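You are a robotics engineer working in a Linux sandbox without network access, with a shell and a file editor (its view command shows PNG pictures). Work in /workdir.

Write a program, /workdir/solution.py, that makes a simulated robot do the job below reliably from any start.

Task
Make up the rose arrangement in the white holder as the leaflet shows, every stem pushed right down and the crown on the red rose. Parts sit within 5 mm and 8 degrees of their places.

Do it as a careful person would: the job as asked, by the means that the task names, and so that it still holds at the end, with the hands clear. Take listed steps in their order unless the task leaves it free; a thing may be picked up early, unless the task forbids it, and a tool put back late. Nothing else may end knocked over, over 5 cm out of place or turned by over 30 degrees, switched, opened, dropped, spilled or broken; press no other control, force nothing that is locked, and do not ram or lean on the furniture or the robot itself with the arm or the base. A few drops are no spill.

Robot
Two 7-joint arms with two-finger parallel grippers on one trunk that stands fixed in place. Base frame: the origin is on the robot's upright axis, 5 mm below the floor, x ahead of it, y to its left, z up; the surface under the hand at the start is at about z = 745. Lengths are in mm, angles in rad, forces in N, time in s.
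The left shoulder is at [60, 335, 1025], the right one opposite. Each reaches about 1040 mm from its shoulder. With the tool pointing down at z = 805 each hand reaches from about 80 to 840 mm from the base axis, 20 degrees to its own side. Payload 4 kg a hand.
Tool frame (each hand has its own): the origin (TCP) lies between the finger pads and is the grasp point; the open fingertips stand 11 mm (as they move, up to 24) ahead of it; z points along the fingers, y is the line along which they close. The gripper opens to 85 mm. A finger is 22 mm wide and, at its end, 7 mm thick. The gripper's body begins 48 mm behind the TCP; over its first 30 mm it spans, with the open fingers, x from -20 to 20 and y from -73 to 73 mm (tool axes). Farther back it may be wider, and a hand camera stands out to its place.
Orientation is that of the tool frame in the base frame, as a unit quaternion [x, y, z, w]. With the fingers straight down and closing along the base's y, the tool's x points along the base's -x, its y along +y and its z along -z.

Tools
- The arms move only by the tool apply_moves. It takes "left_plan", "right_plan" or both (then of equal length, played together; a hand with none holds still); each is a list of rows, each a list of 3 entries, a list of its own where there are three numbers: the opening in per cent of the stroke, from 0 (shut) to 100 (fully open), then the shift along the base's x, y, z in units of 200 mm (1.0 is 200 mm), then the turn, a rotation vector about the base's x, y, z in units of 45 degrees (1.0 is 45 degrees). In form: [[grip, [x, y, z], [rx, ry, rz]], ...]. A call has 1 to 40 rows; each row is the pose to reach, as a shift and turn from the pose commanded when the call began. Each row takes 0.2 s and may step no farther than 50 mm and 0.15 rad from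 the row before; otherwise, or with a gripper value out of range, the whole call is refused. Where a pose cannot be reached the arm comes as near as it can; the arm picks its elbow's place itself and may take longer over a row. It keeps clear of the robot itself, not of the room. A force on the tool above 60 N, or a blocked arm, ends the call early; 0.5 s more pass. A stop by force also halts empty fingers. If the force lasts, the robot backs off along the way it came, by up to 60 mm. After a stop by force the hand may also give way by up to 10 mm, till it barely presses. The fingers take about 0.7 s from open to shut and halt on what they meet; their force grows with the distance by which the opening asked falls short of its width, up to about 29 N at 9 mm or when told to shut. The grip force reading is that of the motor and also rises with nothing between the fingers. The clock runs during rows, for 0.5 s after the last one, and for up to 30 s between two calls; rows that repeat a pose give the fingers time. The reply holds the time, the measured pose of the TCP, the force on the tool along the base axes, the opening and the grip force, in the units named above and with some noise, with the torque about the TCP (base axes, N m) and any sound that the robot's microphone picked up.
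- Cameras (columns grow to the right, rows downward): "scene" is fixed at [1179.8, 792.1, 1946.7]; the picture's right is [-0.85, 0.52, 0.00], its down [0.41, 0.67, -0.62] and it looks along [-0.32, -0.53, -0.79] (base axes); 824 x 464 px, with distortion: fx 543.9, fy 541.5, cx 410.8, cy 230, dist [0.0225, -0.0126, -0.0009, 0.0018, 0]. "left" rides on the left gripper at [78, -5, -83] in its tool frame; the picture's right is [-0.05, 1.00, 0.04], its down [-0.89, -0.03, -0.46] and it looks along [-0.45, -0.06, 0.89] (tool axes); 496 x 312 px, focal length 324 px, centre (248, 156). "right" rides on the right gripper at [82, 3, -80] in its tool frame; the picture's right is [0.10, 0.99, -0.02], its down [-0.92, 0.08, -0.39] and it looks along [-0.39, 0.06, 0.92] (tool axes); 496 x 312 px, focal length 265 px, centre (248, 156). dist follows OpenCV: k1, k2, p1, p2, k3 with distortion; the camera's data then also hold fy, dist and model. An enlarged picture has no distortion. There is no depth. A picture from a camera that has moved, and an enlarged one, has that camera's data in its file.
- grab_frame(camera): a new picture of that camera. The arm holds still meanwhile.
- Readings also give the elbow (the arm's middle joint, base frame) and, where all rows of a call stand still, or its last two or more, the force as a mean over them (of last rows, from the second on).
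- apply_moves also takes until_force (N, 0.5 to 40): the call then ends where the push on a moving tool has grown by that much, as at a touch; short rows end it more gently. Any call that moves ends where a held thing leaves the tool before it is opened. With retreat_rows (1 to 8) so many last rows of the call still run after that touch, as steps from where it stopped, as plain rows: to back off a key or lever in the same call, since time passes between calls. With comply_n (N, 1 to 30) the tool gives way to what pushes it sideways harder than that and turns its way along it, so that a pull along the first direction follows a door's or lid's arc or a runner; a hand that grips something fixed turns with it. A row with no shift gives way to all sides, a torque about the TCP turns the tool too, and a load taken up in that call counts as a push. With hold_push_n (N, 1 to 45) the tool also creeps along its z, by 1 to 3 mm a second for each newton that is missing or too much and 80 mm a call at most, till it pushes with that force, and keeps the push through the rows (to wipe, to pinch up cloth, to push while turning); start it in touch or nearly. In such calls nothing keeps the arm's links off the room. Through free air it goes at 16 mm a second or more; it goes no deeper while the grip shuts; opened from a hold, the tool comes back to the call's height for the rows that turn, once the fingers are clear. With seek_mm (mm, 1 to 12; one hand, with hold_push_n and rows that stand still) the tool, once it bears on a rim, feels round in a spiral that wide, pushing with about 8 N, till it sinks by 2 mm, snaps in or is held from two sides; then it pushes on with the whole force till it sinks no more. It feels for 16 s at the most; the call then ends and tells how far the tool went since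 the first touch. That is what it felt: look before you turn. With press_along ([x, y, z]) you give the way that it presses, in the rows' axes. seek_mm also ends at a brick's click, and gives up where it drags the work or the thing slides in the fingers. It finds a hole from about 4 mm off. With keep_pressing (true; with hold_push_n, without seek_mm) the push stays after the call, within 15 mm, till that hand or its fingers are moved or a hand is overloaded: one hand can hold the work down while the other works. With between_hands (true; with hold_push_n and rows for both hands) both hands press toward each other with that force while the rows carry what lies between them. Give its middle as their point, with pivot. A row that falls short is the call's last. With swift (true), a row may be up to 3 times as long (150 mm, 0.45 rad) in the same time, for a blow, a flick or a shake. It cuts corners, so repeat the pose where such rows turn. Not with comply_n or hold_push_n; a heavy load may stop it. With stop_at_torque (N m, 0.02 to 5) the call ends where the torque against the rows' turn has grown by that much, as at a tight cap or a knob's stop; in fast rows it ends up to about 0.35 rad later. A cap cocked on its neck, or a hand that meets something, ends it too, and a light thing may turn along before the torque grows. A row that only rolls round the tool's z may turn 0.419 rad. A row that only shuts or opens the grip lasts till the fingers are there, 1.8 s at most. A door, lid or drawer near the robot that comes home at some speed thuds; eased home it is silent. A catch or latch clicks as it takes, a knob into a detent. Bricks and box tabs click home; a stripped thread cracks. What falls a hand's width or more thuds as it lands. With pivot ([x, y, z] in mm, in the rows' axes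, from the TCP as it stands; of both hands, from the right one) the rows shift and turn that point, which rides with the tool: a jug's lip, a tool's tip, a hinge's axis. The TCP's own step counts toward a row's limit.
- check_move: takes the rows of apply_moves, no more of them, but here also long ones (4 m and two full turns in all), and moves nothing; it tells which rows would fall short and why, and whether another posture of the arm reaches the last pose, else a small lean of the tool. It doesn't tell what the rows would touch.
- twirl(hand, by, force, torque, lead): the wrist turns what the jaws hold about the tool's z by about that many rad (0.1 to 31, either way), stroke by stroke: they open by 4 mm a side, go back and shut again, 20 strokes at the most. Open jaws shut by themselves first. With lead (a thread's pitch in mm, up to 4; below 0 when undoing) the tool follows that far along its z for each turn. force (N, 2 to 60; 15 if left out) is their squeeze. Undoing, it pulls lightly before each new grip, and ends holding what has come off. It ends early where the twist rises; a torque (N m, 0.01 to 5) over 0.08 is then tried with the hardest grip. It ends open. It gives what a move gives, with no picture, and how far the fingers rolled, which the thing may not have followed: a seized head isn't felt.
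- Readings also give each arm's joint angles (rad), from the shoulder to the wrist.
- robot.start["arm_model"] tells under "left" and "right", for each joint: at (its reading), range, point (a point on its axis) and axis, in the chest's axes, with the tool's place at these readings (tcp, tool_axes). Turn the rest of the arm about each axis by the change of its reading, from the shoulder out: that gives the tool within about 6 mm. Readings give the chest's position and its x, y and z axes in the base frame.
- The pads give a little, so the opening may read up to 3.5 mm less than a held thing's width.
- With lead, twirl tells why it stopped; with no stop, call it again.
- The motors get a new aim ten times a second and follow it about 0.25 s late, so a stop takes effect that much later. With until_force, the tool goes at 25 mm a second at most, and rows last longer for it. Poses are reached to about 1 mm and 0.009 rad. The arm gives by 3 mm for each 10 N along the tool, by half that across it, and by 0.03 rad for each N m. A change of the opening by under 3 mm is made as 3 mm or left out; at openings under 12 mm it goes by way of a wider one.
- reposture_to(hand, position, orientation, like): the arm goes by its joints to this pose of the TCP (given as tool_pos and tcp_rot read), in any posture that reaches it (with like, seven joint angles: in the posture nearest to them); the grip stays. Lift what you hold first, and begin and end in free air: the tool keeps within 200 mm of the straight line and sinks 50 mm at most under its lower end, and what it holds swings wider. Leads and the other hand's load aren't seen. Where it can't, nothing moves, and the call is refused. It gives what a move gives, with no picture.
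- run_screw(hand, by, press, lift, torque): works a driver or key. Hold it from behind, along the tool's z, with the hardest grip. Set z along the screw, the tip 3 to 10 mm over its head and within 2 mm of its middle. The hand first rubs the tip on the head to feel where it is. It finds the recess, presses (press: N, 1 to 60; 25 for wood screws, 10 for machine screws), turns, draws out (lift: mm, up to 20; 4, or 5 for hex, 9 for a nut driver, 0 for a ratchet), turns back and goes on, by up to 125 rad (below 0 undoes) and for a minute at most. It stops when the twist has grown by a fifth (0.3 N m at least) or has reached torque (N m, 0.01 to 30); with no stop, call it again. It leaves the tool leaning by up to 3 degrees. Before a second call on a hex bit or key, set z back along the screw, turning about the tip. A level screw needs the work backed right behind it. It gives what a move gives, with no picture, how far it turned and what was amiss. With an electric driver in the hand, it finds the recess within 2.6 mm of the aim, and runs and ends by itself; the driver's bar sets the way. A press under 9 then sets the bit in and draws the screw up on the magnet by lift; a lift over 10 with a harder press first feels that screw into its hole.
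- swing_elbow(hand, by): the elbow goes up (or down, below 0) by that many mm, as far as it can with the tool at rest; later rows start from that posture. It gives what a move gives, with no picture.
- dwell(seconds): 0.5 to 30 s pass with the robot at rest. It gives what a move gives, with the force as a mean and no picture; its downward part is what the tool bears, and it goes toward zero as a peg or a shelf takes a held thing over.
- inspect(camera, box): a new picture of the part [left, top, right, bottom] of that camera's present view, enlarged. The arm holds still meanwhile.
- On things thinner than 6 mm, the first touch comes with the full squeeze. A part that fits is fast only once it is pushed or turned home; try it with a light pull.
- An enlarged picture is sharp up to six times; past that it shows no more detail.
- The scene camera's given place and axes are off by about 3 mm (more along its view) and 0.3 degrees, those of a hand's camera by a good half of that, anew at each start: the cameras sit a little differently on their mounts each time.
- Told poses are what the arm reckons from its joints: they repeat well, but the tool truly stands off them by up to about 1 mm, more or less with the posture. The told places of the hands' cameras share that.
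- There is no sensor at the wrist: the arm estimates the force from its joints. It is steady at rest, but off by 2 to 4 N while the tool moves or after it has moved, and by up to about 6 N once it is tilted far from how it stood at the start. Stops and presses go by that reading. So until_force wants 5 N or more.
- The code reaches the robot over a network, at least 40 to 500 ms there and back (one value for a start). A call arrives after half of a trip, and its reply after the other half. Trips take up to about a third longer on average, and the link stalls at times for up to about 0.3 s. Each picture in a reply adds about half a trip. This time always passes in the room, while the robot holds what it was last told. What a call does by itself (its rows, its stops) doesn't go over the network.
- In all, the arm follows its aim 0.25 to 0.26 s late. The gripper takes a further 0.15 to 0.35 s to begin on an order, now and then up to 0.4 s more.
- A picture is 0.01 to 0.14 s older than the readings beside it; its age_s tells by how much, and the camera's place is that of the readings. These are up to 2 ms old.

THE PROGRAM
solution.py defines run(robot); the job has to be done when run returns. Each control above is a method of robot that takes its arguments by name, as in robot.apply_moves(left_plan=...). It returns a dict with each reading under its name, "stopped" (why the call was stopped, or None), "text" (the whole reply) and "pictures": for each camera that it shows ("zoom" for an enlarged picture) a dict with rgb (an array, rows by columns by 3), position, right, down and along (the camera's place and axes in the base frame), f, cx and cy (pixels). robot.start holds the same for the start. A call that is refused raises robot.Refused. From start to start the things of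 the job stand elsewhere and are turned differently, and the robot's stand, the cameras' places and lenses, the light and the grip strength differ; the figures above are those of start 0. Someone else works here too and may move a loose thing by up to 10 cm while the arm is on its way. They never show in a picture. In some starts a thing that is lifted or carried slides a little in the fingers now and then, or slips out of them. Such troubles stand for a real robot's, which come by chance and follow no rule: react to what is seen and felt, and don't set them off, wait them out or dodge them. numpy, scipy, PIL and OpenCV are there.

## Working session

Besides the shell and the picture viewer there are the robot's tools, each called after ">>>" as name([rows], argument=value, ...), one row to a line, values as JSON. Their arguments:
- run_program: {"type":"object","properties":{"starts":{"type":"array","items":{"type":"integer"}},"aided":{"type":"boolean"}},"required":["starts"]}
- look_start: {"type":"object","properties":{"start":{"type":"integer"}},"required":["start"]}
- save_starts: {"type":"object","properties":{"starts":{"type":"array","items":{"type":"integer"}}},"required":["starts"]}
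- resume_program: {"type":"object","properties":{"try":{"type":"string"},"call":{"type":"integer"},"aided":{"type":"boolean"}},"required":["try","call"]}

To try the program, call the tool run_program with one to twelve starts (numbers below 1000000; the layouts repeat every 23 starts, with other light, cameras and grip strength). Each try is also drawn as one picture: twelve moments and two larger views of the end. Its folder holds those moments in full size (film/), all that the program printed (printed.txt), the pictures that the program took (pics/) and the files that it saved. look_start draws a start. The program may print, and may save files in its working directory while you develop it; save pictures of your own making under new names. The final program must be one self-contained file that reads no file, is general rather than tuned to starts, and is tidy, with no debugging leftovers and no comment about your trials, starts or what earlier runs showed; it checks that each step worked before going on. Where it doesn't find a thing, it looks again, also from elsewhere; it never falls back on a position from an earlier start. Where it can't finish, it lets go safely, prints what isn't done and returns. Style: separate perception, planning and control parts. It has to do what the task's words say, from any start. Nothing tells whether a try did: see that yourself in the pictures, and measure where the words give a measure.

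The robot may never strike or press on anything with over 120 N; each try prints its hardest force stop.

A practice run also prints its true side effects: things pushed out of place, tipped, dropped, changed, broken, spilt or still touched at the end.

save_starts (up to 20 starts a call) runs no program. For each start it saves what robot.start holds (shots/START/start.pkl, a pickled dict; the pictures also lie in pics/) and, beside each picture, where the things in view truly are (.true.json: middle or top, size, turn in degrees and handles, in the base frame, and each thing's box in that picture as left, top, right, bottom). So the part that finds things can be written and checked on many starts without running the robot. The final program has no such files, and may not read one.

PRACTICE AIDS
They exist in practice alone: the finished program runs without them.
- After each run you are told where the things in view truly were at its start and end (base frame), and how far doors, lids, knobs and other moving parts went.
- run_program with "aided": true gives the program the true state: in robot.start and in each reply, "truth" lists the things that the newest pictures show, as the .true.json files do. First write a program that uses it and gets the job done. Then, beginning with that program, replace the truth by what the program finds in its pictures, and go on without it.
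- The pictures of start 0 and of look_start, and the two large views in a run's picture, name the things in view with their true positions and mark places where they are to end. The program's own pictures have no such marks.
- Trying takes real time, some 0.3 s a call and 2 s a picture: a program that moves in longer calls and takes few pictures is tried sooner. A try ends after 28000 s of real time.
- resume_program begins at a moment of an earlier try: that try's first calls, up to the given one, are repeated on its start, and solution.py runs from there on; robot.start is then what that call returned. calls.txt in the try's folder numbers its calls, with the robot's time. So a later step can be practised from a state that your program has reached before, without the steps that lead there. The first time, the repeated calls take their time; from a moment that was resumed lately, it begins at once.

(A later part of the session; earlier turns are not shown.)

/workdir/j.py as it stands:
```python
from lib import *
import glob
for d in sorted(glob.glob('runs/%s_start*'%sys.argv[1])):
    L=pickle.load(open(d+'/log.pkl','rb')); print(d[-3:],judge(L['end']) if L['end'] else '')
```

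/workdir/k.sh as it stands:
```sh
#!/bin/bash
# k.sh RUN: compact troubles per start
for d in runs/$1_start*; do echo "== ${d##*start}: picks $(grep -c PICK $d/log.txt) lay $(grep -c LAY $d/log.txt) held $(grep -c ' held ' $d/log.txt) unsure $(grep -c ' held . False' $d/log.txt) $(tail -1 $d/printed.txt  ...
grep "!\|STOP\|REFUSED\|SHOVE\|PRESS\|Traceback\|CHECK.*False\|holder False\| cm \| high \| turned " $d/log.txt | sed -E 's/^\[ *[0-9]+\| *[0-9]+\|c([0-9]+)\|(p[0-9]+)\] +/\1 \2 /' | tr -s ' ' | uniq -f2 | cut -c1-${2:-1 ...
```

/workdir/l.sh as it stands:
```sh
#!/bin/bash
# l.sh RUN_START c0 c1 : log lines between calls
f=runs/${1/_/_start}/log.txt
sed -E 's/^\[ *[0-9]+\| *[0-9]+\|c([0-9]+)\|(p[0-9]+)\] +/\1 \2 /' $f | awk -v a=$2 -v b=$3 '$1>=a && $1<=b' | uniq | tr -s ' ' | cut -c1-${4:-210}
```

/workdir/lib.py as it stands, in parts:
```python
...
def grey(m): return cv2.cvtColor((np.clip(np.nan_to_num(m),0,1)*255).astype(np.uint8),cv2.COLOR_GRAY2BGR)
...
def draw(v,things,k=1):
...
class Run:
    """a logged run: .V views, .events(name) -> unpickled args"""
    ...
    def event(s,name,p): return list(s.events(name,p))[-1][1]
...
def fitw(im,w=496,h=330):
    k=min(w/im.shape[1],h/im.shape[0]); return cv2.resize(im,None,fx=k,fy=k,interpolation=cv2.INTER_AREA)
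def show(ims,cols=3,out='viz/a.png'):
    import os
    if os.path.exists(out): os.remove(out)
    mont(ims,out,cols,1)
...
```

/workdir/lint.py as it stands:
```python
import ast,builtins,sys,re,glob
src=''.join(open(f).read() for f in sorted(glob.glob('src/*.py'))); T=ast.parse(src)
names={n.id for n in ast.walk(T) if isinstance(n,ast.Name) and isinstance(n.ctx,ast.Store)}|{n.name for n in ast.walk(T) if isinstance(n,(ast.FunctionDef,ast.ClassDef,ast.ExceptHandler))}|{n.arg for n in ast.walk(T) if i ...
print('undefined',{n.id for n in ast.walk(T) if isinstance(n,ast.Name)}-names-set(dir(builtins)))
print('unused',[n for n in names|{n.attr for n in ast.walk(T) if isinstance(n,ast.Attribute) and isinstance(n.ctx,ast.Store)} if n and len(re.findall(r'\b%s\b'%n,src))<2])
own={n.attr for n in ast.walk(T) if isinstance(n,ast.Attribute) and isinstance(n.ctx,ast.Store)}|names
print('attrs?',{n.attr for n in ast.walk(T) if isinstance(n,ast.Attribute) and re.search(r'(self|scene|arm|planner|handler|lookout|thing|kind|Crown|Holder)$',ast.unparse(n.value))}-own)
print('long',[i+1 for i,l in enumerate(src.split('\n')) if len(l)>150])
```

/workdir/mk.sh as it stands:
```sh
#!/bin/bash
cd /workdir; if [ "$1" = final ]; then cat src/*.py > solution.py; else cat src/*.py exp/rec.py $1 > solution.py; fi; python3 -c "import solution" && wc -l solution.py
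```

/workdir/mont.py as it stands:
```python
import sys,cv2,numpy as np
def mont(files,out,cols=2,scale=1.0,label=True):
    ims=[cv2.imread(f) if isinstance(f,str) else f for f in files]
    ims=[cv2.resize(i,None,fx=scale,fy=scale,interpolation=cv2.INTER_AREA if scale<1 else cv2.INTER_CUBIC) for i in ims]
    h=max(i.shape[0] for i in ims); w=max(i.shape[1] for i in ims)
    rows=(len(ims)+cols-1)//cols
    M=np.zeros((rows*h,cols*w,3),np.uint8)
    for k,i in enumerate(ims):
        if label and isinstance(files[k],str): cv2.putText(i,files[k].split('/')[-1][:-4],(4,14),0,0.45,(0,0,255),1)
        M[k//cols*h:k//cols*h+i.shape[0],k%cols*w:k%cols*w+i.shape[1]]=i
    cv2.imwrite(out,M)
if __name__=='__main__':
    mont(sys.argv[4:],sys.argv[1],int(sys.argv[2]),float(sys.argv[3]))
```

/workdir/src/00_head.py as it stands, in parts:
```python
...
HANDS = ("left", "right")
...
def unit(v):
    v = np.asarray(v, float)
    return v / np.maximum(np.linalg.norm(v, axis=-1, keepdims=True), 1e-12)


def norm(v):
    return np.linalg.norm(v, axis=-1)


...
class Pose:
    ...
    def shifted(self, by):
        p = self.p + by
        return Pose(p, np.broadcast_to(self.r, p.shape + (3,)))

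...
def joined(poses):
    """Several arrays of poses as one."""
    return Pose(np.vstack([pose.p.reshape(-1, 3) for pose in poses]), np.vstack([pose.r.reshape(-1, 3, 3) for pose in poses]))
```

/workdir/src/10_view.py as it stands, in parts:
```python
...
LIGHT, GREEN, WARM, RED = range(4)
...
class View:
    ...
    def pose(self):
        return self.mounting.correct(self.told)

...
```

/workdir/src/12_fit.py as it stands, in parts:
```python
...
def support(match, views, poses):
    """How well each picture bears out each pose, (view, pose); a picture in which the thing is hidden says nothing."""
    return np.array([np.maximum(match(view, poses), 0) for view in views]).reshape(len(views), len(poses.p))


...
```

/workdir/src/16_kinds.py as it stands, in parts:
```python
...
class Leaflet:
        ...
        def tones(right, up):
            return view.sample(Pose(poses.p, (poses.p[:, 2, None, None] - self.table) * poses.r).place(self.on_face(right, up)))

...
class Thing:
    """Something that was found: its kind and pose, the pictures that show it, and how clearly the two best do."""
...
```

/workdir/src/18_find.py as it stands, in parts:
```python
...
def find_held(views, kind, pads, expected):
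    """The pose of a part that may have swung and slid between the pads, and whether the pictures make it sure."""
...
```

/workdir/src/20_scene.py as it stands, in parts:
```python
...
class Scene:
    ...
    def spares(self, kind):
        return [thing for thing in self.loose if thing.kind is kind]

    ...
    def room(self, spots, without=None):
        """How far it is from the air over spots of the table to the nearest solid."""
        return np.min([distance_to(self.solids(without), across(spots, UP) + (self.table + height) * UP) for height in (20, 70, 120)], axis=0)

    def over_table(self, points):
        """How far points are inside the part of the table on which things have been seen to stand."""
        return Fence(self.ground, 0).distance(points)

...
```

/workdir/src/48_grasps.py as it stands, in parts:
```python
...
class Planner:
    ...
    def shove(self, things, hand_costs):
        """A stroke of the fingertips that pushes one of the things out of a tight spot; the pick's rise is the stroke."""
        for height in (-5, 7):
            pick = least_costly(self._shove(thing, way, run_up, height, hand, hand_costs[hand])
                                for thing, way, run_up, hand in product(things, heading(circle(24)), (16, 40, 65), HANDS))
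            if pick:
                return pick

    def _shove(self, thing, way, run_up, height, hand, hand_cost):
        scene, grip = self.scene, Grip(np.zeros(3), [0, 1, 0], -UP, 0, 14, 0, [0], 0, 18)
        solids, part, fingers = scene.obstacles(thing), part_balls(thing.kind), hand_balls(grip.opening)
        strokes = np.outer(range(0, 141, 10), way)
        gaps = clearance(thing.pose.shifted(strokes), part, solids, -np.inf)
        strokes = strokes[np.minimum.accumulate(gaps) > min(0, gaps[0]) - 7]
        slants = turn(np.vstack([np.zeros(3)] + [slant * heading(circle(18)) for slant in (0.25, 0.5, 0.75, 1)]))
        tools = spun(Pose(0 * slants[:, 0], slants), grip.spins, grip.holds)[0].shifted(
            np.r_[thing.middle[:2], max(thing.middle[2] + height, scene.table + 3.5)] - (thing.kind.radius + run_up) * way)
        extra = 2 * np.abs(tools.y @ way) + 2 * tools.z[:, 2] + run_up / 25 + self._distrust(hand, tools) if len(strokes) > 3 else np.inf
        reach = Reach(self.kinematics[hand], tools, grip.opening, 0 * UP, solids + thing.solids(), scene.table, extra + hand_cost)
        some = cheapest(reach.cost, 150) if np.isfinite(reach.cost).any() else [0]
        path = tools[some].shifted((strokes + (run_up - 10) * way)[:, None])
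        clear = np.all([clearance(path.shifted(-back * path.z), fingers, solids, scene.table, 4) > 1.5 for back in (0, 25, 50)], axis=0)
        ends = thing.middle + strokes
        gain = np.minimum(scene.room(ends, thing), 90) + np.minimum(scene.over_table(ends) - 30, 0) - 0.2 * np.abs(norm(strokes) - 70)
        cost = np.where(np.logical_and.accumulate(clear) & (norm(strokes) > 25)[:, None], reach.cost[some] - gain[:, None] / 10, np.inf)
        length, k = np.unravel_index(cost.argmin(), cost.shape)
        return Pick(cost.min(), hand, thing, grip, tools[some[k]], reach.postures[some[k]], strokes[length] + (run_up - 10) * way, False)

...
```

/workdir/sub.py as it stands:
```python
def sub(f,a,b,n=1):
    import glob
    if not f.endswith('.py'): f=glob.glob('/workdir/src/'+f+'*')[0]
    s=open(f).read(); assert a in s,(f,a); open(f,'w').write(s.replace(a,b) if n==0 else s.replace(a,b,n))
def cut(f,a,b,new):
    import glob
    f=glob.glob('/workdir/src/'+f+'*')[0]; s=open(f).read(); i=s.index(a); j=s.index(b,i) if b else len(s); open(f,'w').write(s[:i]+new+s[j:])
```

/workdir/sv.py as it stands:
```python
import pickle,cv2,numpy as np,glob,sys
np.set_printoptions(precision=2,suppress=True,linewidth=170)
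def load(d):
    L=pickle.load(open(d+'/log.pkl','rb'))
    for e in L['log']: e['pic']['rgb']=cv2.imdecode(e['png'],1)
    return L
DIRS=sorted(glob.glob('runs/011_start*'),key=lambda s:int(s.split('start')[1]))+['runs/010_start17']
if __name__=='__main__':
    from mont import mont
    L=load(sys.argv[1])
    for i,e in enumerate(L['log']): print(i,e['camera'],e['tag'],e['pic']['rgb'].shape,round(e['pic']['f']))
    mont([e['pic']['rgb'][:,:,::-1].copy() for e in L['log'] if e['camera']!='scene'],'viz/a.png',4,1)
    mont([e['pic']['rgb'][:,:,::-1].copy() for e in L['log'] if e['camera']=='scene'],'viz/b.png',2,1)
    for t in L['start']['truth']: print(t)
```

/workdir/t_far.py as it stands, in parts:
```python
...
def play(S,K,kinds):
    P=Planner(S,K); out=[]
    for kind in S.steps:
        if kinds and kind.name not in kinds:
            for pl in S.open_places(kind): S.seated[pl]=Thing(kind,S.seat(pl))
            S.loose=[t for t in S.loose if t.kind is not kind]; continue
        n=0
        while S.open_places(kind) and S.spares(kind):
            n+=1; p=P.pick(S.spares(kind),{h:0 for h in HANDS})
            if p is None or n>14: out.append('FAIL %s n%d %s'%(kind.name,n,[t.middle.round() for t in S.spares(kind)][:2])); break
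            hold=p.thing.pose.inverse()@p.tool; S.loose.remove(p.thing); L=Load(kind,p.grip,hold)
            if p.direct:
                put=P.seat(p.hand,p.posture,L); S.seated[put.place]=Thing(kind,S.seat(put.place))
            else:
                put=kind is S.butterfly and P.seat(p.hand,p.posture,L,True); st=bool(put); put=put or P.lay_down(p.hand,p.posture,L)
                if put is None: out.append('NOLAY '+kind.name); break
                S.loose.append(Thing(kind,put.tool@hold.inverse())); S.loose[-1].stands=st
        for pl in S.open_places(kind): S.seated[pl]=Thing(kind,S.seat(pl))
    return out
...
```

```bash
cd /workdir && python3 - <<'E'
from sub import *
sub('48','''        gain = np.minimum(scene.room(ends, thing), 90) + np.minimum(scene.over_table(ends) - 30, 0) - 0.2 * np.abs(norm(strokes) - 70)
''','''        gain = np.minimum(scene.room(ends, thing), 90) + np.minimum(scene.over_table(ends) - 30, 0) - 0.2 * np.abs(norm(strokes) - 70)
        gain -= np.maximum(0, norm(ends - self.kinematics[hand].shoulder) - 850)
''')
sub('t_far.py','''            if p is None or n>14:''','''            if p is None and n<4:
                q=P.shove(S.spares(kind),{h:0 for h in HANDS})
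                if q:
                    w=unit(q.rise); q.thing.pose=q.thing.pose.shifted(w*max(0,(q.tool.p+q.rise-q.thing.middle)@w+kind.radius+8)); out.append('shove %s'%q.thing.middle.round()); continue
            if p is None or n>14:''')
E
OMP_NUM_THREADS=1 timeout 400 python3 t_far.py crown 45 0 3 5 6 17 20 2>&1 | cut -c1-200 | head -50; (OMP_NUM_THREADS=1 nohup python3 t_far.py holder 60 > far_holder.txt 2>&1 &)
```

```text
[0, 1, 2, 3, 4, 5, 6, 7, 8, 9, 10, 11, 12, 13, 14, 15, 16, 17, 18, 19, 20, 21, 22]
((0, 'crown', 225), array([657., 153.]), ['shove [774. 220. 754.]'])
((0, 'crown', 315), array([798., 153.]), ['shove [852. 207. 754.]'])
((3, 'crown', 45), array([445., 436.]), ['shove [389. 339. 747.]'])
((5, 'crown', 0), array([463., 193.]), ['shove [463. 295. 757.]'])
((6, 'crown', 0), array([636., 317.]), ['shove [738. 420. 756.]'])
((17, 'crown', 45), array([651., 316.]), ['shove [763. 380. 742.]'])
((20, 'crown', 225), array([687., 194.]), ['shove [825. 194. 740.]'])
((20, 'crown', 270), array([757., 164.]), ['shove [835. 164. 740.]'])
ok 26
```

```bash
cd /workdir
./mk.sh && python3 lint.py | head
```

```text
2501 solution.py
undefined set()
unused ['__getitem__', '__matmul__']
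attrs? set()
long []
```

>>> run_program(starts=[90,78,87,88,89,96,97,98,99,100], aided=true)

```text
start 90: the program ran to its end; ended at 1183 s after 632 calls; force stops 0; side effects: none; picture: runs/024_start90/film.png
truly, at the start (base frame, mm): flower holder middle [740.0, -82.0, 792.0], turned -149.0 degrees; pleated frill middle [935.0, 134.0, 775.0], turned 38.0 degrees; cream stem rose middle [615.0, -78.0, 763.0], turned -145.0 degrees; cream stem rose middle [465.0, -28.0, 780.0], turned 5.0 degrees; cream stem rose middle [635.0, -162.0, 763.0], turned 39.0 degrees; cream stem rose middle [527.0, -214.0, 793.0], turned 155.0 degrees; cream stem rose middle [591.0, -254.0, 793.0], turned -122.0 degrees; cream stem rose middle [525.0, -290.0, 793.0], turned -64.0 degrees; red stem rose middle [459.0, -248.0, 805.0], turned -144.0 degrees; butterfly pick middle [642.0, -297.0, 817.0], turned -152.0 degrees; butterfly pick middle [582.0, -323.0, 816.0], turned -152.0 degrees; butterfly pick middle [516.0, -363.0, 817.0], turned -152.0 degrees; little crown middle [581.0, 83.0, 751.0], turned 1.0 degrees; stem block middle [537.0, -237.0, 760.0], turned -152.0 degrees
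truly, at the end (base frame, mm): flower holder middle [740.0, -82.0, 792.0], turned -149.0 degrees; pleated frill middle [740.0, -81.0, 849.0], turned 8.0 degrees; cream stem rose middle [788.0, -52.0, 846.0], turned 128.0 degrees; cream stem rose middle [739.0, -138.0, 846.0], turned 93.0 degrees; cream stem rose middle [787.0, -108.0, 846.0], turned 33.0 degrees; cream stem rose middle [692.0, -57.0, 846.0], turned -171.0 degrees; cream stem rose middle [693.0, -112.0, 846.0], turned -109.0 degrees; cream stem rose middle [740.0, -27.0, 846.0], turned -31.0 degrees; red stem rose middle [741.0, -81.0, 859.0], turned -121.0 degrees; butterfly pick middle [774.0, -140.0, 870.0], turned -149.0 degrees; butterfly pick middle [774.0, -22.0, 870.0], turned 152.0 degrees; butterfly pick middle [671.0, -83.0, 870.0], turned 91.0 degrees; little crown middle [742.0, -78.0, 915.0], turned 92.0 degrees
The arrangement is complete.

start 78: the program ran to its end; ended at 1388 s after 734 calls; force stops 0; side effects: none; picture: runs/024_start78/film.png
truly, at the start (base frame, mm): flower holder middle [712.0, 61.0, 787.0], turned -115.0 degrees; pleated frill middle [906.0, 256.0, 770.0], turned -153.0 degrees; cream stem rose middle [504.0, -61.0, 774.0], turned -52.0 degrees; cream stem rose middle [412.0, -183.0, 787.0], turned 96.0 degrees; cream stem rose middle [588.0, -83.0, 758.0], turned 116.0 degrees; cream stem rose middle [483.0, -198.0, 787.0], turned 179.0 degrees; cream stem rose middle [653.0, -124.0, 752.0], turned 47.0 degrees; cream stem rose middle [511.0, -267.0, 787.0], turned 0.0 degrees; red stem rose middle [438.0, -257.0, 800.0], turned -123.0 degrees; butterfly pick middle [627.0, -225.0, 811.0], turned -131.0 degrees; butterfly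 pick middle [581.0, -279.0, 811.0], turned -131.0 degrees; butterfly pick middle [536.0, -332.0, 811.0], turned -131.0 degrees; little crown middle [727.0, 292.0, 746.0], turned -101.0 degrees; stem block middle [502.0, -214.0, 755.0], turned -131.0 degrees
truly, at the end (base frame, mm): flower holder middle [712.0, 60.0, 787.0], turned -115.0 degrees; pleated frill middle [714.0, 59.0, 843.0], turned -171.0 degrees; cream stem rose middle [736.0, 110.0, 840.0], turned -92.0 degrees; cream stem rose middle [658.0, 56.0, 840.0], turned 172.0 degrees; cream stem rose middle [766.0, 65.0, 840.0], turned 109.0 degrees; cream stem rose middle [744.0, 16.0, 840.0], turned -136.0 degrees; cream stem rose middle [688.0, 12.0, 840.0], turned 62.0 degrees; cream stem rose middle [682.0, 103.0, 840.0], turned 96.0 degrees; red stem rose middle [713.0, 62.0, 853.0], turned -110.0 degrees; butterfly pick middle [712.0, 130.0, 864.0], turned -176.0 degrees; butterfly pick middle [656.0, 28.0, 864.0], turned -54.0 degrees; butterfly pick middle [769.0, 33.0, 863.0], turned -117.0 degrees; little crown middle [714.0, 63.0, 908.0], turned 35.0 degrees
The arrangement is complete.

start 87: the program ran to its end; ended at 1032 s after 607 calls; force stops 0; side effects: none; picture: runs/024_start87/film.png
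truly, at the start (base frame, mm): flower holder middle [675.0, -97.0, 795.0], turned 156.0 degrees; pleated frill middle [877.0, 139.0, 777.0], turned 112.0 degrees; cream stem rose middle [408.0, -107.0, 766.0], turned -31.0 degrees; cream stem rose middle [325.0, -181.0, 766.0], turned 153.0 degrees; cream stem rose middle [517.0, -188.0, 795.0], turned 140.0 degrees; cream stem rose middle [466.0, -244.0, 795.0], turned -173.0 degrees; cream stem rose middle [542.0, -262.0, 795.0], turned -79.0 degrees; cream stem rose middle [403.0, -384.0, 766.0], turned -17.0 degrees; red stem rose middle [305.0, -289.0, 766.0], turned 45.0 degrees; butterfly pick middle [612.0, -272.0, 820.0], turned -134.0 degrees; butterfly pick middle [561.0, -331.0, 819.0], turned -134.0 degrees; butterfly pick middle [512.0, -382.0, 819.0], turned -134.0 degrees; little crown middle [578.0, 48.0, 753.0], turned 48.0 degrees; stem block middle [485.0, -259.0, 762.0], turned -134.0 degrees
truly, at the end (base frame, mm): flower holder middle [674.0, -97.0, 795.0], turned 156.0 degrees; pleated frill middle [674.0, -97.0, 852.0], turned 101.0 degrees; cream stem rose middle [667.0, -40.0, 849.0], turned 84.0 degrees; cream stem rose middle [678.0, -154.0, 849.0], turned 40.0 degrees; cream stem rose middle [630.0, -130.0, 849.0], turned 49.0 degrees; cream stem rose middle [623.0, -76.0, 849.0], turned -84.0 degrees; cream stem rose middle [724.0, -119.0, 849.0], turned -169.0 degrees; cream stem rose middle [718.0, -65.0, 849.0], turned 89.0 degrees; red stem rose middle [676.0, -96.0, 862.0], turned 54.0 degrees; butterfly pick middle [646.0, -158.0, 873.0], turned -25.0 degrees; butterfly pick middle [742.0, -91.0, 873.0], turned -84.0 degrees; butterfly pick middle [632.0, -41.0, 873.0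], turned 37.0 degrees; little crown middle [677.0, -96.0, 919.0], turned 67.0 degrees
The arrangement is complete.

start 88: the program ran to its end; ended at 1035 s after 593 calls; force stops 0; side effects: none; picture: runs/024_start88/film.png
truly, at the start (base frame, mm): flower holder middle [656.0, 94.0, 790.0], turned -108.0 degrees; pleated frill middle [647.0, 434.0, 773.0], turned -65.0 degrees; cream stem rose middle [432.0, 90.0, 762.0], turned 86.0 degrees; cream stem rose middle [474.0, -122.0, 781.0], turned -8.0 degrees; cream stem rose middle [601.0, -64.0, 791.0], turned 161.0 degrees; cream stem rose middle [573.0, -134.0, 791.0], turned -152.0 degrees; cream stem rose middle [647.0, -122.0, 791.0], turned -58.0 degrees; cream stem rose middle [618.0, -192.0, 791.0], turned -11.0 degrees; red stem rose middle [546.0, -198.0, 803.0], turned -112.0 degrees; butterfly pick middle [715.0, -109.0, 815.0], turned -113.0 degrees; butterfly pick middle [687.0, -174.0, 815.0], turned -113.0 degrees; butterfly pick middle [660.0, -239.0, 815.0], turned -113.0 degrees; little crown middle [508.0, 149.0, 749.0], turned 53.0 degrees; stem block middle [596.0, -141.0, 758.0], turned -113.0 degrees
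truly, at the end (base frame, mm): flower holder middle [656.0, 94.0, 790.0], turned -108.0 degrees; pleated frill middle [657.0, 92.0, 847.0], turned -102.0 degrees; cream stem rose middle [601.0, 83.0, 844.0], turned 24.0 degrees; cream stem rose middle [691.0, 52.0, 844.0], turned 32.0 degrees; cream stem rose middle [709.0, 106.0, 844.0], turned 176.0 degrees; cream stem rose middle [673.0, 145.0, 844.0], turned -137.0 degrees; cream stem rose middle [637.0, 41.0, 844.0], turned -13.0 degrees; cream stem rose middle [619.0, 134.0, 844.0], turned 64.0 degrees; red stem rose middle [656.0, 95.0, 857.0], turned -120.0 degrees; butterfly pick middle [724.0, 71.0, 868.0], turned -108.0 degrees; butterfly pick middle [642.0, 156.0, 868.0], turned -169.0 degrees; butterfly pick middle [604.0, 52.0, 868.0], turned 132.0 degrees; little crown middle [655.0, 95.0, 913.0], turned -64.0 degrees
The arrangement is complete.

start 89: the program ran to its end; ended at 1807 s after 781 calls; force stops 0; side effects: none; picture: runs/024_start89/film.png
truly, at the start (base frame, mm): flower holder middle [650.0, 92.0, 782.0], turned 47.0 degrees; pleated frill middle [833.0, 394.0, 765.0], turned 126.0 degrees; cream stem rose middle [481.0, 102.0, 754.0], turned 153.0 degrees; cream stem rose middle [365.0, -55.0, 754.0], turned -38.0 degrees; cream stem rose middle [559.0, -33.0, 783.0], turned 115.0 degrees; cream stem rose middle [523.0, -93.0, 783.0], turned -159.0 degrees; cream stem rose middle [596.0, -97.0, 783.0], turned -49.0 degrees; cream stem rose middle [562.0, -156.0, 783.0], turned -19.0 degrees; red stem rose middle [418.0, -204.0, 754.0], turned 35.0 degrees; butterfly pick middle [667.0, -97.0, 806.0], turned -120.0 degrees; butterfly pick middle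 [632.0, -157.0, 806.0], turned -120.0 degrees; butterfly pick middle [597.0, -218.0, 806.0], turned -120.0 degrees; little crown middle [756.0, 264.0, 742.0], turned -41.0 degrees; stem block middle [544.0, -106.0, 750.0], turned -120.0 degrees
truly, at the end (base frame, mm): flower holder middle [646.0, 84.0, 782.0], turned 40.0 degrees; pleated frill middle [645.0, 86.0, 838.0], turned 95.0 degrees; cream stem rose middle [637.0, 138.0, 835.0], turned 94.0 degrees; cream stem rose middle [603.0, 49.0, 835.0], turned 130.0 degrees; cream stem rose middle [686.0, 120.0, 835.0], turned 146.0 degrees; cream stem rose middle [697.0, 64.0, 835.0], turned -149.0 degrees; cream stem rose middle [596.0, 102.0, 835.0], turned -8.0 degrees; cream stem rose middle [655.0, 29.0, 835.0], turned 83.0 degrees; red stem rose middle [644.0, 86.0, 847.0], turned 63.0 degrees; butterfly pick middle [617.0, 21.0, 859.0], turned 160.0 degrees; butterfly pick middle [609.0, 137.0, 859.0], turned -139.0 degrees; butterfly pick middle [698.0, 93.0, 871.0], turned -44.0 degrees; little crown middle [756.0, 264.0, 742.0], turned -41.0 degrees
Not done: 1 x butterfly not placed; 1 x crown not placed.

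start 96: the program ran to its end; ended at 910 s after 549 calls; force stops 0; side effects: none; picture: runs/024_start96/film.png
truly, at the start (base frame, mm): flower holder middle [418.0, 486.0, 786.0], turned 127.0 degrees; pleated frill middle [466.0, 734.0, 769.0], turned 101.0 degrees; cream stem rose middle [250.0, 394.0, 759.0], turned -5.0 degrees; cream stem rose middle [238.0, 137.0, 759.0], turned -50.0 degrees; cream stem rose middle [396.0, 295.0, 759.0], turned -100.0 degrees; cream stem rose middle [384.0, 154.0, 786.0], turned -148.0 degrees; cream stem rose middle [451.0, 183.0, 786.0], turned -42.0 degrees; cream stem rose middle [439.0, 115.0, 786.0], turned 32.0 degrees; red stem rose middle [378.0, 84.0, 798.0], turned -89.0 degrees; butterfly pick middle [506.0, 209.0, 808.0], turned -97.0 degrees; butterfly pick middle [498.0, 142.0, 808.0], turned -97.0 degrees; butterfly pick middle [491.0, 75.0, 808.0], turned -97.0 degrees; little crown middle [274.0, 645.0, 747.0], turned -133.0 degrees; stem block middle [406.0, 153.0, 755.0], turned -97.0 degrees; rose arrangement leaflet middle [751.0, 542.0, 876.0], turned -95.0 degrees
truly, at the end (base frame, mm): flower holder middle [418.0, 486.0, 786.0], turned 127.0 degrees; pleated frill middle [419.0, 486.0, 839.0], turned 102.0 degrees; cream stem rose middle [468.0, 493.0, 837.0], turned -177.0 degrees; cream stem rose middle [386.0, 527.0, 837.0], turned 174.0 degrees; cream stem rose middle [398.0, 439.0, 837.0], turned -153.0 degrees; cream stem rose middle [447.0, 444.0, 837.0], turned -144.0 degrees; cream stem rose middle [367.0, 479.0, 837.0], turned 32.0 degrees; cream stem rose middle [437.0, 534.0, 837.0], turned 26.0 degrees; red stem rose middle [417.0, 484.0,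 849.0], turned -163.0 degrees; butterfly pick middle [410.0, 549.0, 859.0], turned 7.0 degrees; butterfly pick middle [477.0, 461.0, 859.0], turned -113.0 degrees; butterfly pick middle [366.0, 449.0, 859.0], turned -53.0 degrees; little crown middle [417.0, 483.0, 902.0], turned -173.0 degrees
The arrangement is complete.

start 97: the program ran to its end; ended at 883 s after 466 calls; force stops 0; side effects: none; picture: runs/024_start97/film.png
truly, at the start (base frame, mm): flower holder middle [526.0, 107.0, 794.0], turned -93.0 degrees; pleated frill middle [447.0, 352.0, 778.0], turned 8.0 degrees; cream stem rose middle [343.0, 54.0, 767.0], turned -98.0 degrees; cream stem rose middle [423.0, -167.0, 767.0], turned -14.0 degrees; cream stem rose middle [559.0, -74.0, 795.0], turned -133.0 degrees; cream stem rose middle [549.0, -143.0, 795.0], turned -135.0 degrees; cream stem rose middle [613.0, -115.0, 795.0], turned -165.0 degrees; cream stem rose middle [609.0, -187.0, 795.0], turned 21.0 degrees; red stem rose middle [541.0, -211.0, 807.0], turned -57.0 degrees; butterfly pick middle [675.0, -96.0, 817.0], turned -96.0 degrees; butterfly pick middle [662.0, -156.0, 817.0], turned -96.0 degrees; butterfly pick middle [661.0, -228.0, 817.0], turned -96.0 degrees; little crown middle [364.0, 193.0, 756.0], turned 33.0 degrees; stem block middle [573.0, -147.0, 764.0], turned -96.0 degrees; rose arrangement leaflet middle [836.0, 173.0, 869.0], turned -74.0 degrees
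truly, at the end (base frame, mm): flower holder middle [526.0, 106.0, 794.0], turned -93.0 degrees; pleated frill middle [525.0, 107.0, 847.0], turned 58.0 degrees; cream stem rose middle [572.0, 129.0, 845.0], turned 89.0 degrees; cream stem rose middle [482.0, 135.0, 845.0], turned -108.0 degrees; cream stem rose middle [528.0, 159.0, 845.0], turned -122.0 degrees; cream stem rose middle [525.0, 54.0, 845.0], turned -151.0 degrees; cream stem rose middle [569.0, 77.0, 845.0], turned 61.0 degrees; cream stem rose middle [481.0, 82.0, 845.0], turned -26.0 degrees; red stem rose middle [527.0, 107.0, 857.0], turned -14.0 degrees; butterfly pick middle [493.0, 56.0, 867.0], turned -32.0 degrees; butterfly pick middle [587.0, 104.0, 867.0], turned 86.0 degrees; butterfly pick middle [496.0, 163.0, 867.0], turned 27.0 degrees; little crown middle [528.0, 107.0, 909.0], turned 13.0 degrees
The arrangement is complete.

start 98: the program ran to its end; ended at 988 s after 491 calls; force stops 0; side effects: none; picture: runs/024_start98/film.png
truly, at the start (base frame, mm): flower holder middle [688.0, 222.0, 795.0], turned -63.0 degrees; pleated frill middle [818.0, 506.0, 779.0], turned -34.0 degrees; cream stem rose middle [369.0, 100.0, 768.0], turned -26.0 degrees; cream stem rose middle [319.0, -18.0, 768.0], turned -163.0 degrees; cream stem rose middle [575.0, 98.0, 796.0], turned 159.0 degrees; cream stem rose middle [533.0, 45.0, 796.0], turned -165.0 degrees; cream stem rose middle [604.0, 33.0, 796.0], turned -66.0 degrees; cream stem rose middle [561.0, -22.0, 796.0], turned -70.0 degrees; red stem rose middle [477.0, -115.0, 768.0], turned -108.0 degrees; butterfly pick middle [667.0, 30.0, 818.0], turned -126.0 degrees; butterfly pick middle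 [634.0, -23.0, 819.0], turned -126.0 degrees; butterfly pick middle [593.0, -78.0, 819.0], turned -126.0 degrees; little crown middle [536.0, 317.0, 756.0], turned 76.0 degrees; stem block middle [552.0, 30.0, 765.0], turned -126.0 degrees
truly, at the end (base frame, mm): flower holder middle [688.0, 220.0, 795.0], turned -62.0 degrees; pleated frill middle [689.0, 219.0, 849.0], turned -54.0 degrees; cream stem rose middle [711.0, 175.0, 847.0], turned 11.0 degrees; cream stem rose middle [661.0, 266.0, 847.0], turned 152.0 degrees; cream stem rose middle [635.0, 221.0, 847.0], turned -159.0 degrees; cream stem rose middle [661.0, 175.0, 847.0], turned -130.0 degrees; cream stem rose middle [714.0, 266.0, 847.0], turned -119.0 degrees; cream stem rose middle [740.0, 219.0, 847.0], turned -44.0 degrees; red stem rose middle [688.0, 221.0, 859.0], turned 154.0 degrees; butterfly pick middle [632.0, 253.0, 869.0], turned -124.0 degrees; butterfly pick middle [685.0, 152.0, 869.0], turned 179.0 degrees; butterfly pick middle [746.0, 252.0, 869.0], turned 117.0 degrees; little crown middle [688.0, 221.0, 912.0], turned 73.0 degrees
The arrangement is complete.

start 99: the program ran to its end; ended at 1228 s after 607 calls; force stops 0; side effects: none; picture: runs/024_start99/film.png
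truly, at the start (base frame, mm): flower holder middle [684.0, 145.0, 789.0], turned -18.0 degrees; pleated frill middle [862.0, 364.0, 771.0], turned -144.0 degrees; cream stem rose middle [678.0, 51.0, 776.0], turned 169.0 degrees; cream stem rose middle [348.0, -49.0, 760.0], turned 25.0 degrees; cream stem rose middle [804.0, -20.0, 753.0], turned 45.0 degrees; cream stem rose middle [530.0, -94.0, 789.0], turned -153.0 degrees; cream stem rose middle [605.0, -111.0, 789.0], turned -78.0 degrees; cream stem rose middle [555.0, -164.0, 789.0], turned -29.0 degrees; red stem rose middle [456.0, -164.0, 776.0], turned -89.0 degrees; butterfly pick middle [669.0, -131.0, 813.0], turned -133.0 degrees; butterfly pick middle [621.0, -183.0, 813.0], turned -133.0 degrees; butterfly pick middle [572.0, -235.0, 813.0], turned -133.0 degrees; little crown middle [577.0, 300.0, 748.0], turned -33.0 degrees; stem block middle [548.0, -109.0, 757.0], turned -133.0 degrees
truly, at the end (base frame, mm): flower holder middle [684.0, 145.0, 789.0], turned -19.0 degrees; pleated frill middle [685.0, 145.0, 845.0], turned -155.0 degrees; cream stem rose middle [736.0, 129.0, 842.0], turned -56.0 degrees; cream stem rose middle [725.0, 183.0, 842.0], turned 123.0 degrees; cream stem rose middle [693.0, 91.0, 842.0], turned 106.0 degrees; cream stem rose middle [674.0, 198.0, 842.0], turned 172.0 degrees; cream stem rose middle [643.0, 109.0, 842.0], turned -53.0 degrees; cream stem rose middle [631.0, 163.0, 842.0], turned 15.0 degrees; red stem rose middle [684.0, 143.0, 855.0], turned -61.0 degrees; butterfly pick middle [617.0, 130.0, 866.0], turned -78.0 degrees; butterfly pick middle [706.0, 209.0, 866.0], turned 160.0 degrees; butterfly pick middle [728.0, 92.0, 866.0],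 turned -138.0 degrees; little crown middle [684.0, 142.0, 911.0], turned 162.0 degrees
The arrangement is complete.

start 100: the program ran to its end; ended at 1491 s after 802 calls; force stops 0; side effects: none; picture: runs/024_start100/film.png
truly, at the start (base frame, mm): flower holder middle [558.0, 434.0, 794.0], turned 11.0 degrees; pleated frill middle [650.0, 688.0, 777.0], turned 5.0 degrees; cream stem rose middle [327.0, 267.0, 765.0], turned -142.0 degrees; cream stem rose middle [290.0, 137.0, 765.0], turned 131.0 degrees; cream stem rose middle [507.0, 346.0, 759.0], turned 62.0 degrees; cream stem rose middle [424.0, 149.0, 794.0], turned 155.0 degrees; cream stem rose middle [552.0, 166.0, 795.0], turned -26.0 degrees; cream stem rose middle [562.0, 96.0, 794.0], turned 43.0 degrees; red stem rose middle [502.0, 49.0, 807.0], turned -85.0 degrees; butterfly pick middle [608.0, 204.0, 819.0], turned -81.0 degrees; butterfly pick middle [610.0, 138.0, 818.0], turned -81.0 degrees; butterfly pick middle [630.0, 62.0, 819.0], turned -81.0 degrees; little crown middle [340.0, 552.0, 753.0], turned -135.0 degrees; stem block middle [516.0, 124.0, 762.0], turned -81.0 degrees
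truly, at the end (base frame, mm): flower holder middle [558.0, 434.0, 794.0], turned 11.0 degrees; pleated frill middle [558.0, 433.0, 851.0], turned 13.0 degrees; cream stem rose middle [503.0, 423.0, 848.0], turned -141.0 degrees; cream stem rose middle [540.0, 380.0, 848.0], turned 160.0 degrees; cream stem rose middle [594.0, 394.0, 848.0], turned 27.0 degrees; cream stem rose middle [522.0, 478.0, 848.0], turned -173.0 degrees; cream stem rose middle [577.0, 487.0, 848.0], turned -14.0 degrees; cream stem rose middle [612.0, 446.0, 848.0], turned 75.0 degrees; red stem rose middle [556.0, 434.0, 861.0], turned -52.0 degrees; butterfly pick middle [620.0, 416.0, 872.0], turned -109.0 degrees; butterfly pick middle [506.0, 388.0, 872.0], turned -50.0 degrees; butterfly pick middle [545.0, 502.0, 872.0], turned -171.0 degrees; little crown middle [554.0, 433.0, 918.0], turned -64.0 degrees
The arrangement is complete.
```

```bash
cd /workdir && ./k.sh 024 150 26 | head -70; python3 j.py 024 | cut -c1-200; cat far_holder.txt | cut -c1-200 | head -30
```

```text
== 100: picks 26 lay 2 held 25 unsure 8 The arrangement is complete.
54 p25 ! Trouble the frill isn't seen where it was
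272 p75 ! NoWay there is no clear way for the right arm
306 p85 ! NoWay the cream rose lies a little otherwise
756 p191 CHECK butterfly 9 True but^(618,414,928 t2|53/51) high flaws 4.5 4.9 2.7 ERR [-0.6 -3.2 5. ] tilt 2.2/2 yaw 1 | seat ERR [ 1.4 -5.3 0.4] tilt
== 78: picks 18 lay 3 held 20 unsure 2 The arrangement is complete.
657 p152 REFUSED reposture_to it found no way there; nothing moved
== 87: picks 15 lay 1 held 18 unsure 4 The arrangement is complete.
56 p22 ! Trouble the grasp on the frill failed
== 88: picks 16 lay 1 held 18 unsure 4 The arrangement is complete.
376 p90 ! NoWay the butterfly lies a little otherwise
529 p122 CHECK butterfly 8 True but^(599,58,924 t4|59/54) high flaws 6.2 9.6 4.6 ERR [-2.4 3.2 5.9] tilt 4.5/2 yaw 0 | seat ERR [ 0.4 -1.7 -0.4] tilt 
== 89: picks 16 lay 1 held 16 unsure 4 Not done: 1 x butterfly not placed; 1 x crown not placed.
471 p113 ! NoWay there is no clear way for the left arm
501 p118 STOP None [('heard', 'thud')]
506 p120 CHECK butterfly 9 False ERR [ 32.6 -6.8 -29.7] tilt 0.0/68 yaw 31
509 p122 CHECK butterfly 9 False ERR [ 32.4 -7.6 -29.7] tilt 0.0/68 yaw 31
512 p124 CHECK butterfly 9 False ERR [ 32.5 -7. -29.7] tilt 0.0/68 yaw 31
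512 p124 ! Trouble the butterfly isn't seen in its place
544 p138 CHECK butterfly 9 False ERR [ 32.4 -6.6 -29.7] tilt 0.0/68 yaw 31
544 p138 ! Trouble no butterfly is to be seen
574 p152 CHECK butterfly 9 False ERR [ 34.2 -14.8 -29.7] tilt 0.0/68 yaw 25
574 p152 ! Trouble no butterfly is to be seen
618 p165 ! Trouble the grasp on the butterfly failed
653 p179 CHECK butterfly 9 False ERR [ 13.2 2.3 -11.7] tilt 0.0/89 yaw -36
653 p179 ! Trouble no butterfly is to be seen
681 p193 CHECK butterfly 9 False ERR [ 13.1 2.1 -11.7] tilt 0.0/89 yaw -36
681 p193 ! Trouble no butterfly is to be seen
717 p207 CHECK butterfly 9 False ERR [ 13. 2.1 -11.7] tilt 0.0/89 yaw -36
717 p207 ! Trouble no butterfly is to be seen
745 p219 SHOVE None
745 p219 ! Trouble there is no way to take a butterfly
778 p233 CHECK butterfly 9 False ERR [ 13.1 2.3 -11.7] tilt 0.0/89 yaw -36
778 p233 ! Trouble no butterfly is to be seen
== 90: picks 16 lay 2 held 19 unsure 5 The arrangement is complete.
313 p75 SHOVE left cre(649,-179,763 t91|86/61) cost -0.8 [-50. 86.6 0. ]
357 p84 STOP stopped in row 8 (left hand): the held thing left the tool; the commanded pose is now the measured one []
357 p84 ! Trouble the cream rose has slipped out of the left hand
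== 96: picks 17 lay 0 held 22 unsure 7 The arrangement is complete.
118 p36 ! NoWay there is no clear way for the left arm
172 p45 ! NoWay there is no clear way for the right arm
410 p101 STOP stopped in row 7 (left hand): the held thing left the tool; the commanded pose is now the measured one []
410 p101 ! Trouble the butterfly has slipped out of the left hand
== 97: picks 12 lay 0 held 18 unsure 5 The arrangement is complete.
== 98: picks 12 lay 0 held 20 unsure 7 The arrangement is complete.
== 99: picks 17 lay 1 held 17 unsure 3 The arrangement is complete.
265 p69 SHOVE left cre(658,43,763 t131|64/42) cost -4.2 [ 91.9 -91.9 0. ]
271 p70 ! NoWay the cream rose lies a little otherwise
271 p70 SHOVE left cre(661,50,761 t135|64/42) cost -0.2 [ 77.9 -45. 0. ]
278 p71 ! NoWay the cream rose lies a little otherwise
278 p71 SHOVE left cre(663,49,756 t139|64/42) cost -0.7 [112. -30. 0.]
601 p145 CHECK crown crown True cro^(683,143,909 t10|92/66) turned flaws -1.2 1.0 10.7 ERR [-0.5 1.4 -1.2] tilt 10.7/2 | seat ERR [-0.3 2.4 -0. ] tilt
100 fri1.0/0 cre0.6/0 cre1.4/2 cre2.1/2 cre2.1/2 cre1.0/3 cre1.5/3 red2.0/3 but5.2/2y0 but1.1/0y-1 but0.7/0y-2 cro4.1/3
t78 fri2.2/0 cre1.2/0 cre0.8/0 cre0.4/0 cre1.0/0 cre1.7/4 cre2.1/3 red2.2/2 but6.7/4y-1 but6.6/4y1 but4.1/4y-2 cro3.6/2
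t87 fri0.1/0 cre1.8/2 cre2.3/3 cre1.3/3 cre1.8/3 cre1.4/0 cre1.6/3 red2.3/3 but2.0/0y-1 but1.3/0y0 but1.5/0y1 cro3.2/3
t88 fri2.2/0 cre1.2/0 cre2.1/3 cre1.0/3 cre1.4/0 cre2.1/0 cre1.0/0 red1.0/0 but4.0/3y0 but4.4/2y-1 but3.8/2y0 cro1.4/0
t89 fri2.2/0 cre0.8/2 cre1.5/4 cre1.9/3 cre1.5/4 cre1.1/4 cre1.7/4 red2.9/4 but6.2/4y0 but6.2/4y1 but18.8/89y36
t90 fri1.0/0 cre1.6/3 cre2.1/2 cre1.7/2 cre1.9/4 cre1.6/3 cre1.1/2 red1.4/1 but1.2/0y0 but1.0/0y1 but0.8/0y0 cro4.5/1
t96 fri1.2/0 cre1.8/3 cre0.9/2 cre1.0/4 cre2.4/3 cre1.0/3 cre1.4/0 red2.2/2 but0.9/0y0 but0.5/0y0 but1.8/0y0 cro3.2/2
t97 fri1.6/0 cre0.6/0 cre0.9/0 cre1.4/0 cre1.7/3 cre0.9/0 cre1.3/3 red1.4/1 but4.0/2y1 but3.1/2y-1 but1.1/0y0 cro2.4/1
t98 fri1.6/0 cre2.3/2 cre2.3/3 cre0.9/0 cre1.0/3 cre2.3/2 cre1.1/0 red1.1/0 but1.8/0y-2 but3.3/2y1 but1.8/0y-1 cro1.4/0
t99 fri1.0/0 cre1.9/2 cre2.0/3 cre1.5/2 cre1.2/0 cre0.6/0 cre1.0/0 red2.0/2 but2.1/0y1 but0.2/0y-1 but1.9/0y1 cro3.0/2
[0, 1, 2, 3, 4, 5, 6, 7, 8, 9, 10, 11, 12, 13, 14, 15, 16, 17, 18, 19, 20, 21, 22]
((8, 'holder', 240), array([508., 348.]), ['FAIL cream rose n6 [array([552., 337., 763.])]'])
((10, 'holder', 300), array([598., 338.]), ['shove [670. 190. 863.]'])
((18, 'holder', 0), array([775., -97.]), ['FAIL butterfly n15 [array([ 559., -330.,  867.])]'])
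ok 36
```

View /workdir/runs/024_start89/film.png

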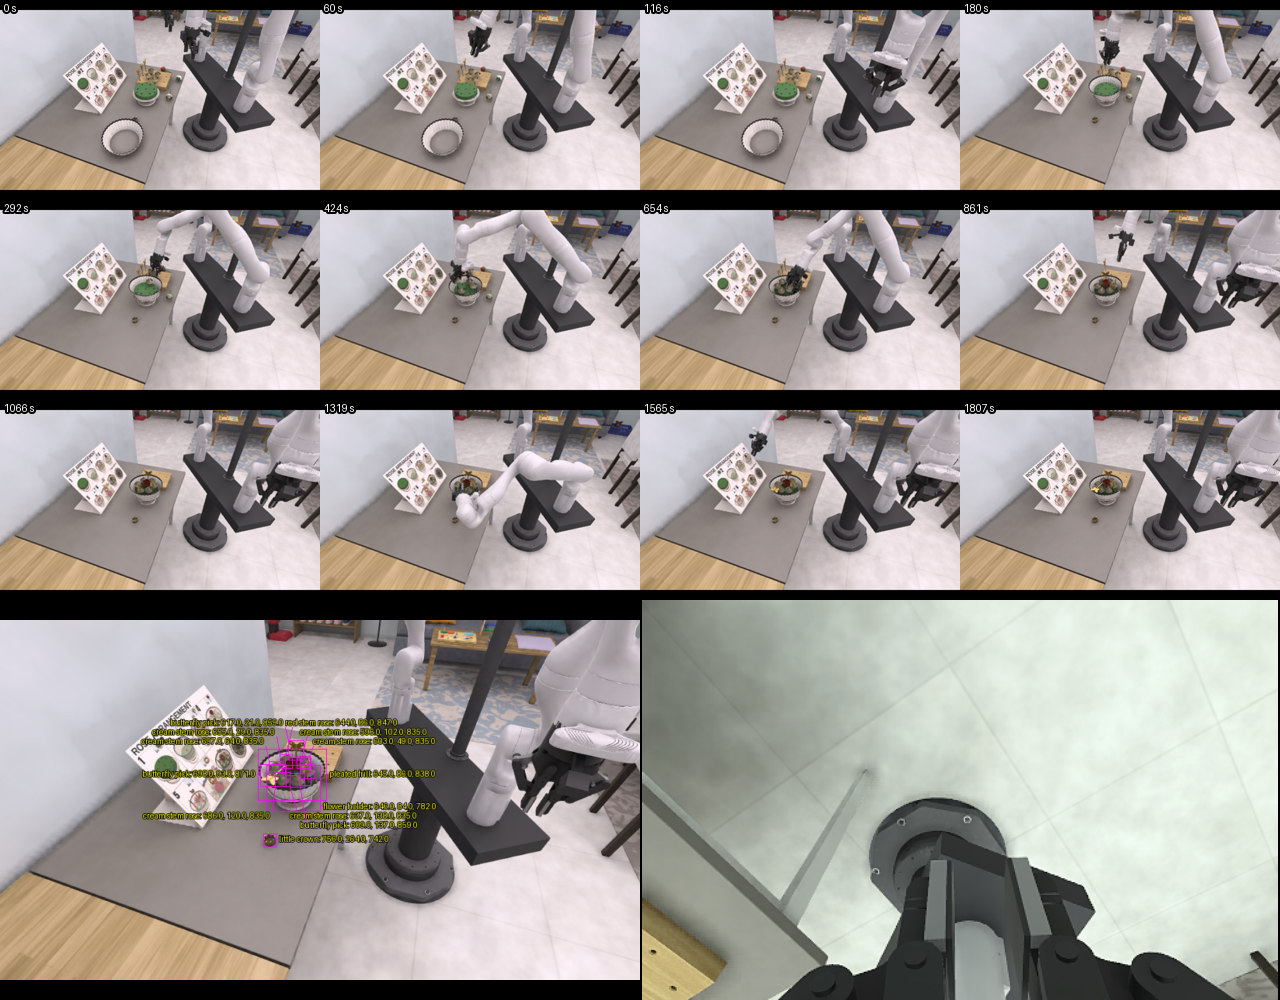

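```bash
cd /workdir && ./l.sh 024_89 440 506 230 | head -40; sed -n '495,503p' runs/024_start89/calls.txt | cut -c1-260
```

```text
441 p106 seat ((np.float64(-36.36510336429126), np.float64(40.974764354131), np.float64(5.941340831348992)), 0)
449 p106 push left 2.5 F [ 0.7 -1.3 1.5] w 5.3
470 p113 stock True 7 lea(991,-115,1011 t0|57/26) blo(543,-106,732 t0|77/63) cro(756,262,742 t0|69/53) but^(598,-105,856 t4|53/51)
470 p113 PICK left but^(598,-105,856 t4|53/51) cost 2.2 lean 19 w23 direct True
471 p113 ! NoWay there is no clear way for the left arm
471 p113 PICK left but^(598,-105,856 t4|53/51) cost 1.7 lean -29 w23 direct True
477 p114 again but^(599,-105,856 t4|54/53) 0.53 moved [ 0.4 -0.5 -0.1] ERR [2.6 1.1 0.4] tilt 4.6/5 yaw -1
481 p114 shut 5.3
483 p114 seat (9, 0.6)
487 p116 held 2 True 1.6/0.1 tip moved [-19.9 -5.7 -14.8] swung 10.5 ERR [-1. 11.7 3.6] tilt 10.6/1 yaw 2
487 p116 seat (9, 0.6)
493 p116 push left 4.0 F [1.7 0.1 1.7] w 5.3
495 p118 holder True [649.1 92. 833.8] 46.0 ([650.0, 92.0], 47.0)
500 p118 push left 2.7 F [-1. -1.4 4.1] w 4.8
501 p118 STOP None [('heard', 'thud')]
506 p120 holder True [645.3 84.7 833.8] 46.0 ([646.0, 84.0], 40.0)
506 p120 CHECK butterfly 9 False ERR [ 32.6 -6.8 -29.7] tilt 0.0/68 yaw 31
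495 1007.6 s inspect
496 1010.2 s apply_moves
497 1011.2 s apply_moves
498 1011.5 s check_move
499 1017.3 s apply_moves
500 1018.5 s apply_moves
501 1021.0 s apply_moves
502 1023.6 s apply_moves
503 1024.6 s apply_moves
```

```bash
cd /workdir && cat t_held.py | head -30; cat > t.py <<'E'
from lib import *
R=Run('024_89'); views,kind,pads,exp=R.event('held',116)[:4]
pose,sure=find_held(views,kind,pads,exp)
print(sure,support(kind.match,views,joined([pose,exp])))
ims=[]
for v in views:
    ims+=[fitw(draw(v,[Thing(kind,pose),Thing(kind,exp)],2),700,440),fitw(grey(v.tones[...,WARM]),700,440)]
show(ims,2)
E
python3 t.py
```

```text
from lib import *
ims=[]
for a in sys.argv[1:]:
    d,*P=a.split(':'); R=Run(d)
    for p,(V,tr,k,pads,ex) in R.events('find_held',[int(x) for x in P] or None):
        t=time.time(); pose,sure=find_held(V,tr,k,pads,ex); e,dt=true_err(V[0],k,pose)
        s=''
        if k.stem:
            m=measure_stem(V,tr,k,pose,lambda q:pads.local(q.point(*ex.local(pads.p)))); T=[trace_stem(v,k,pose) for v in V]; s='%.1f/%.1f '%(m[1],np.degrees(m[2]))+str([(len(a),len(b)) for a,b in T])
        print(d,p,k.name,len(V),sure,s,'err',e.round(1),'%.1f'%dt,'swung %.1f'%np.degrees(angle_between(pose.z,ex.z)),'%.1fs'%(time.time()-t))
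        if P:
            for j,v in enumerate(V):
                im=draw(v,[Thing(k,pose)])
                if k.stem: dots(im,v,T[j][0],(0,255,255)); dots(im,v,T[j][1],(255,255,255),2)
                ims.append(label(fitw(im),v.index))
if ims: show(ims)Traceback (most recent call last):
  File "/workdir/t.py", line 2, in <module>
    R=Run('024_89'); views,kind,pads,exp=R.event('held',116)[:4]
                                         ~~~~~~~^^^^^^^^^^^^
  File "/workdir/lib.py", line 71, in event
    def event(s,name,p): return list(s.events(name,p))[-1][1]
                                ~~~~~~~~~~~~~~~~~~~~~~^^^^
IndexError: list index out of range
```

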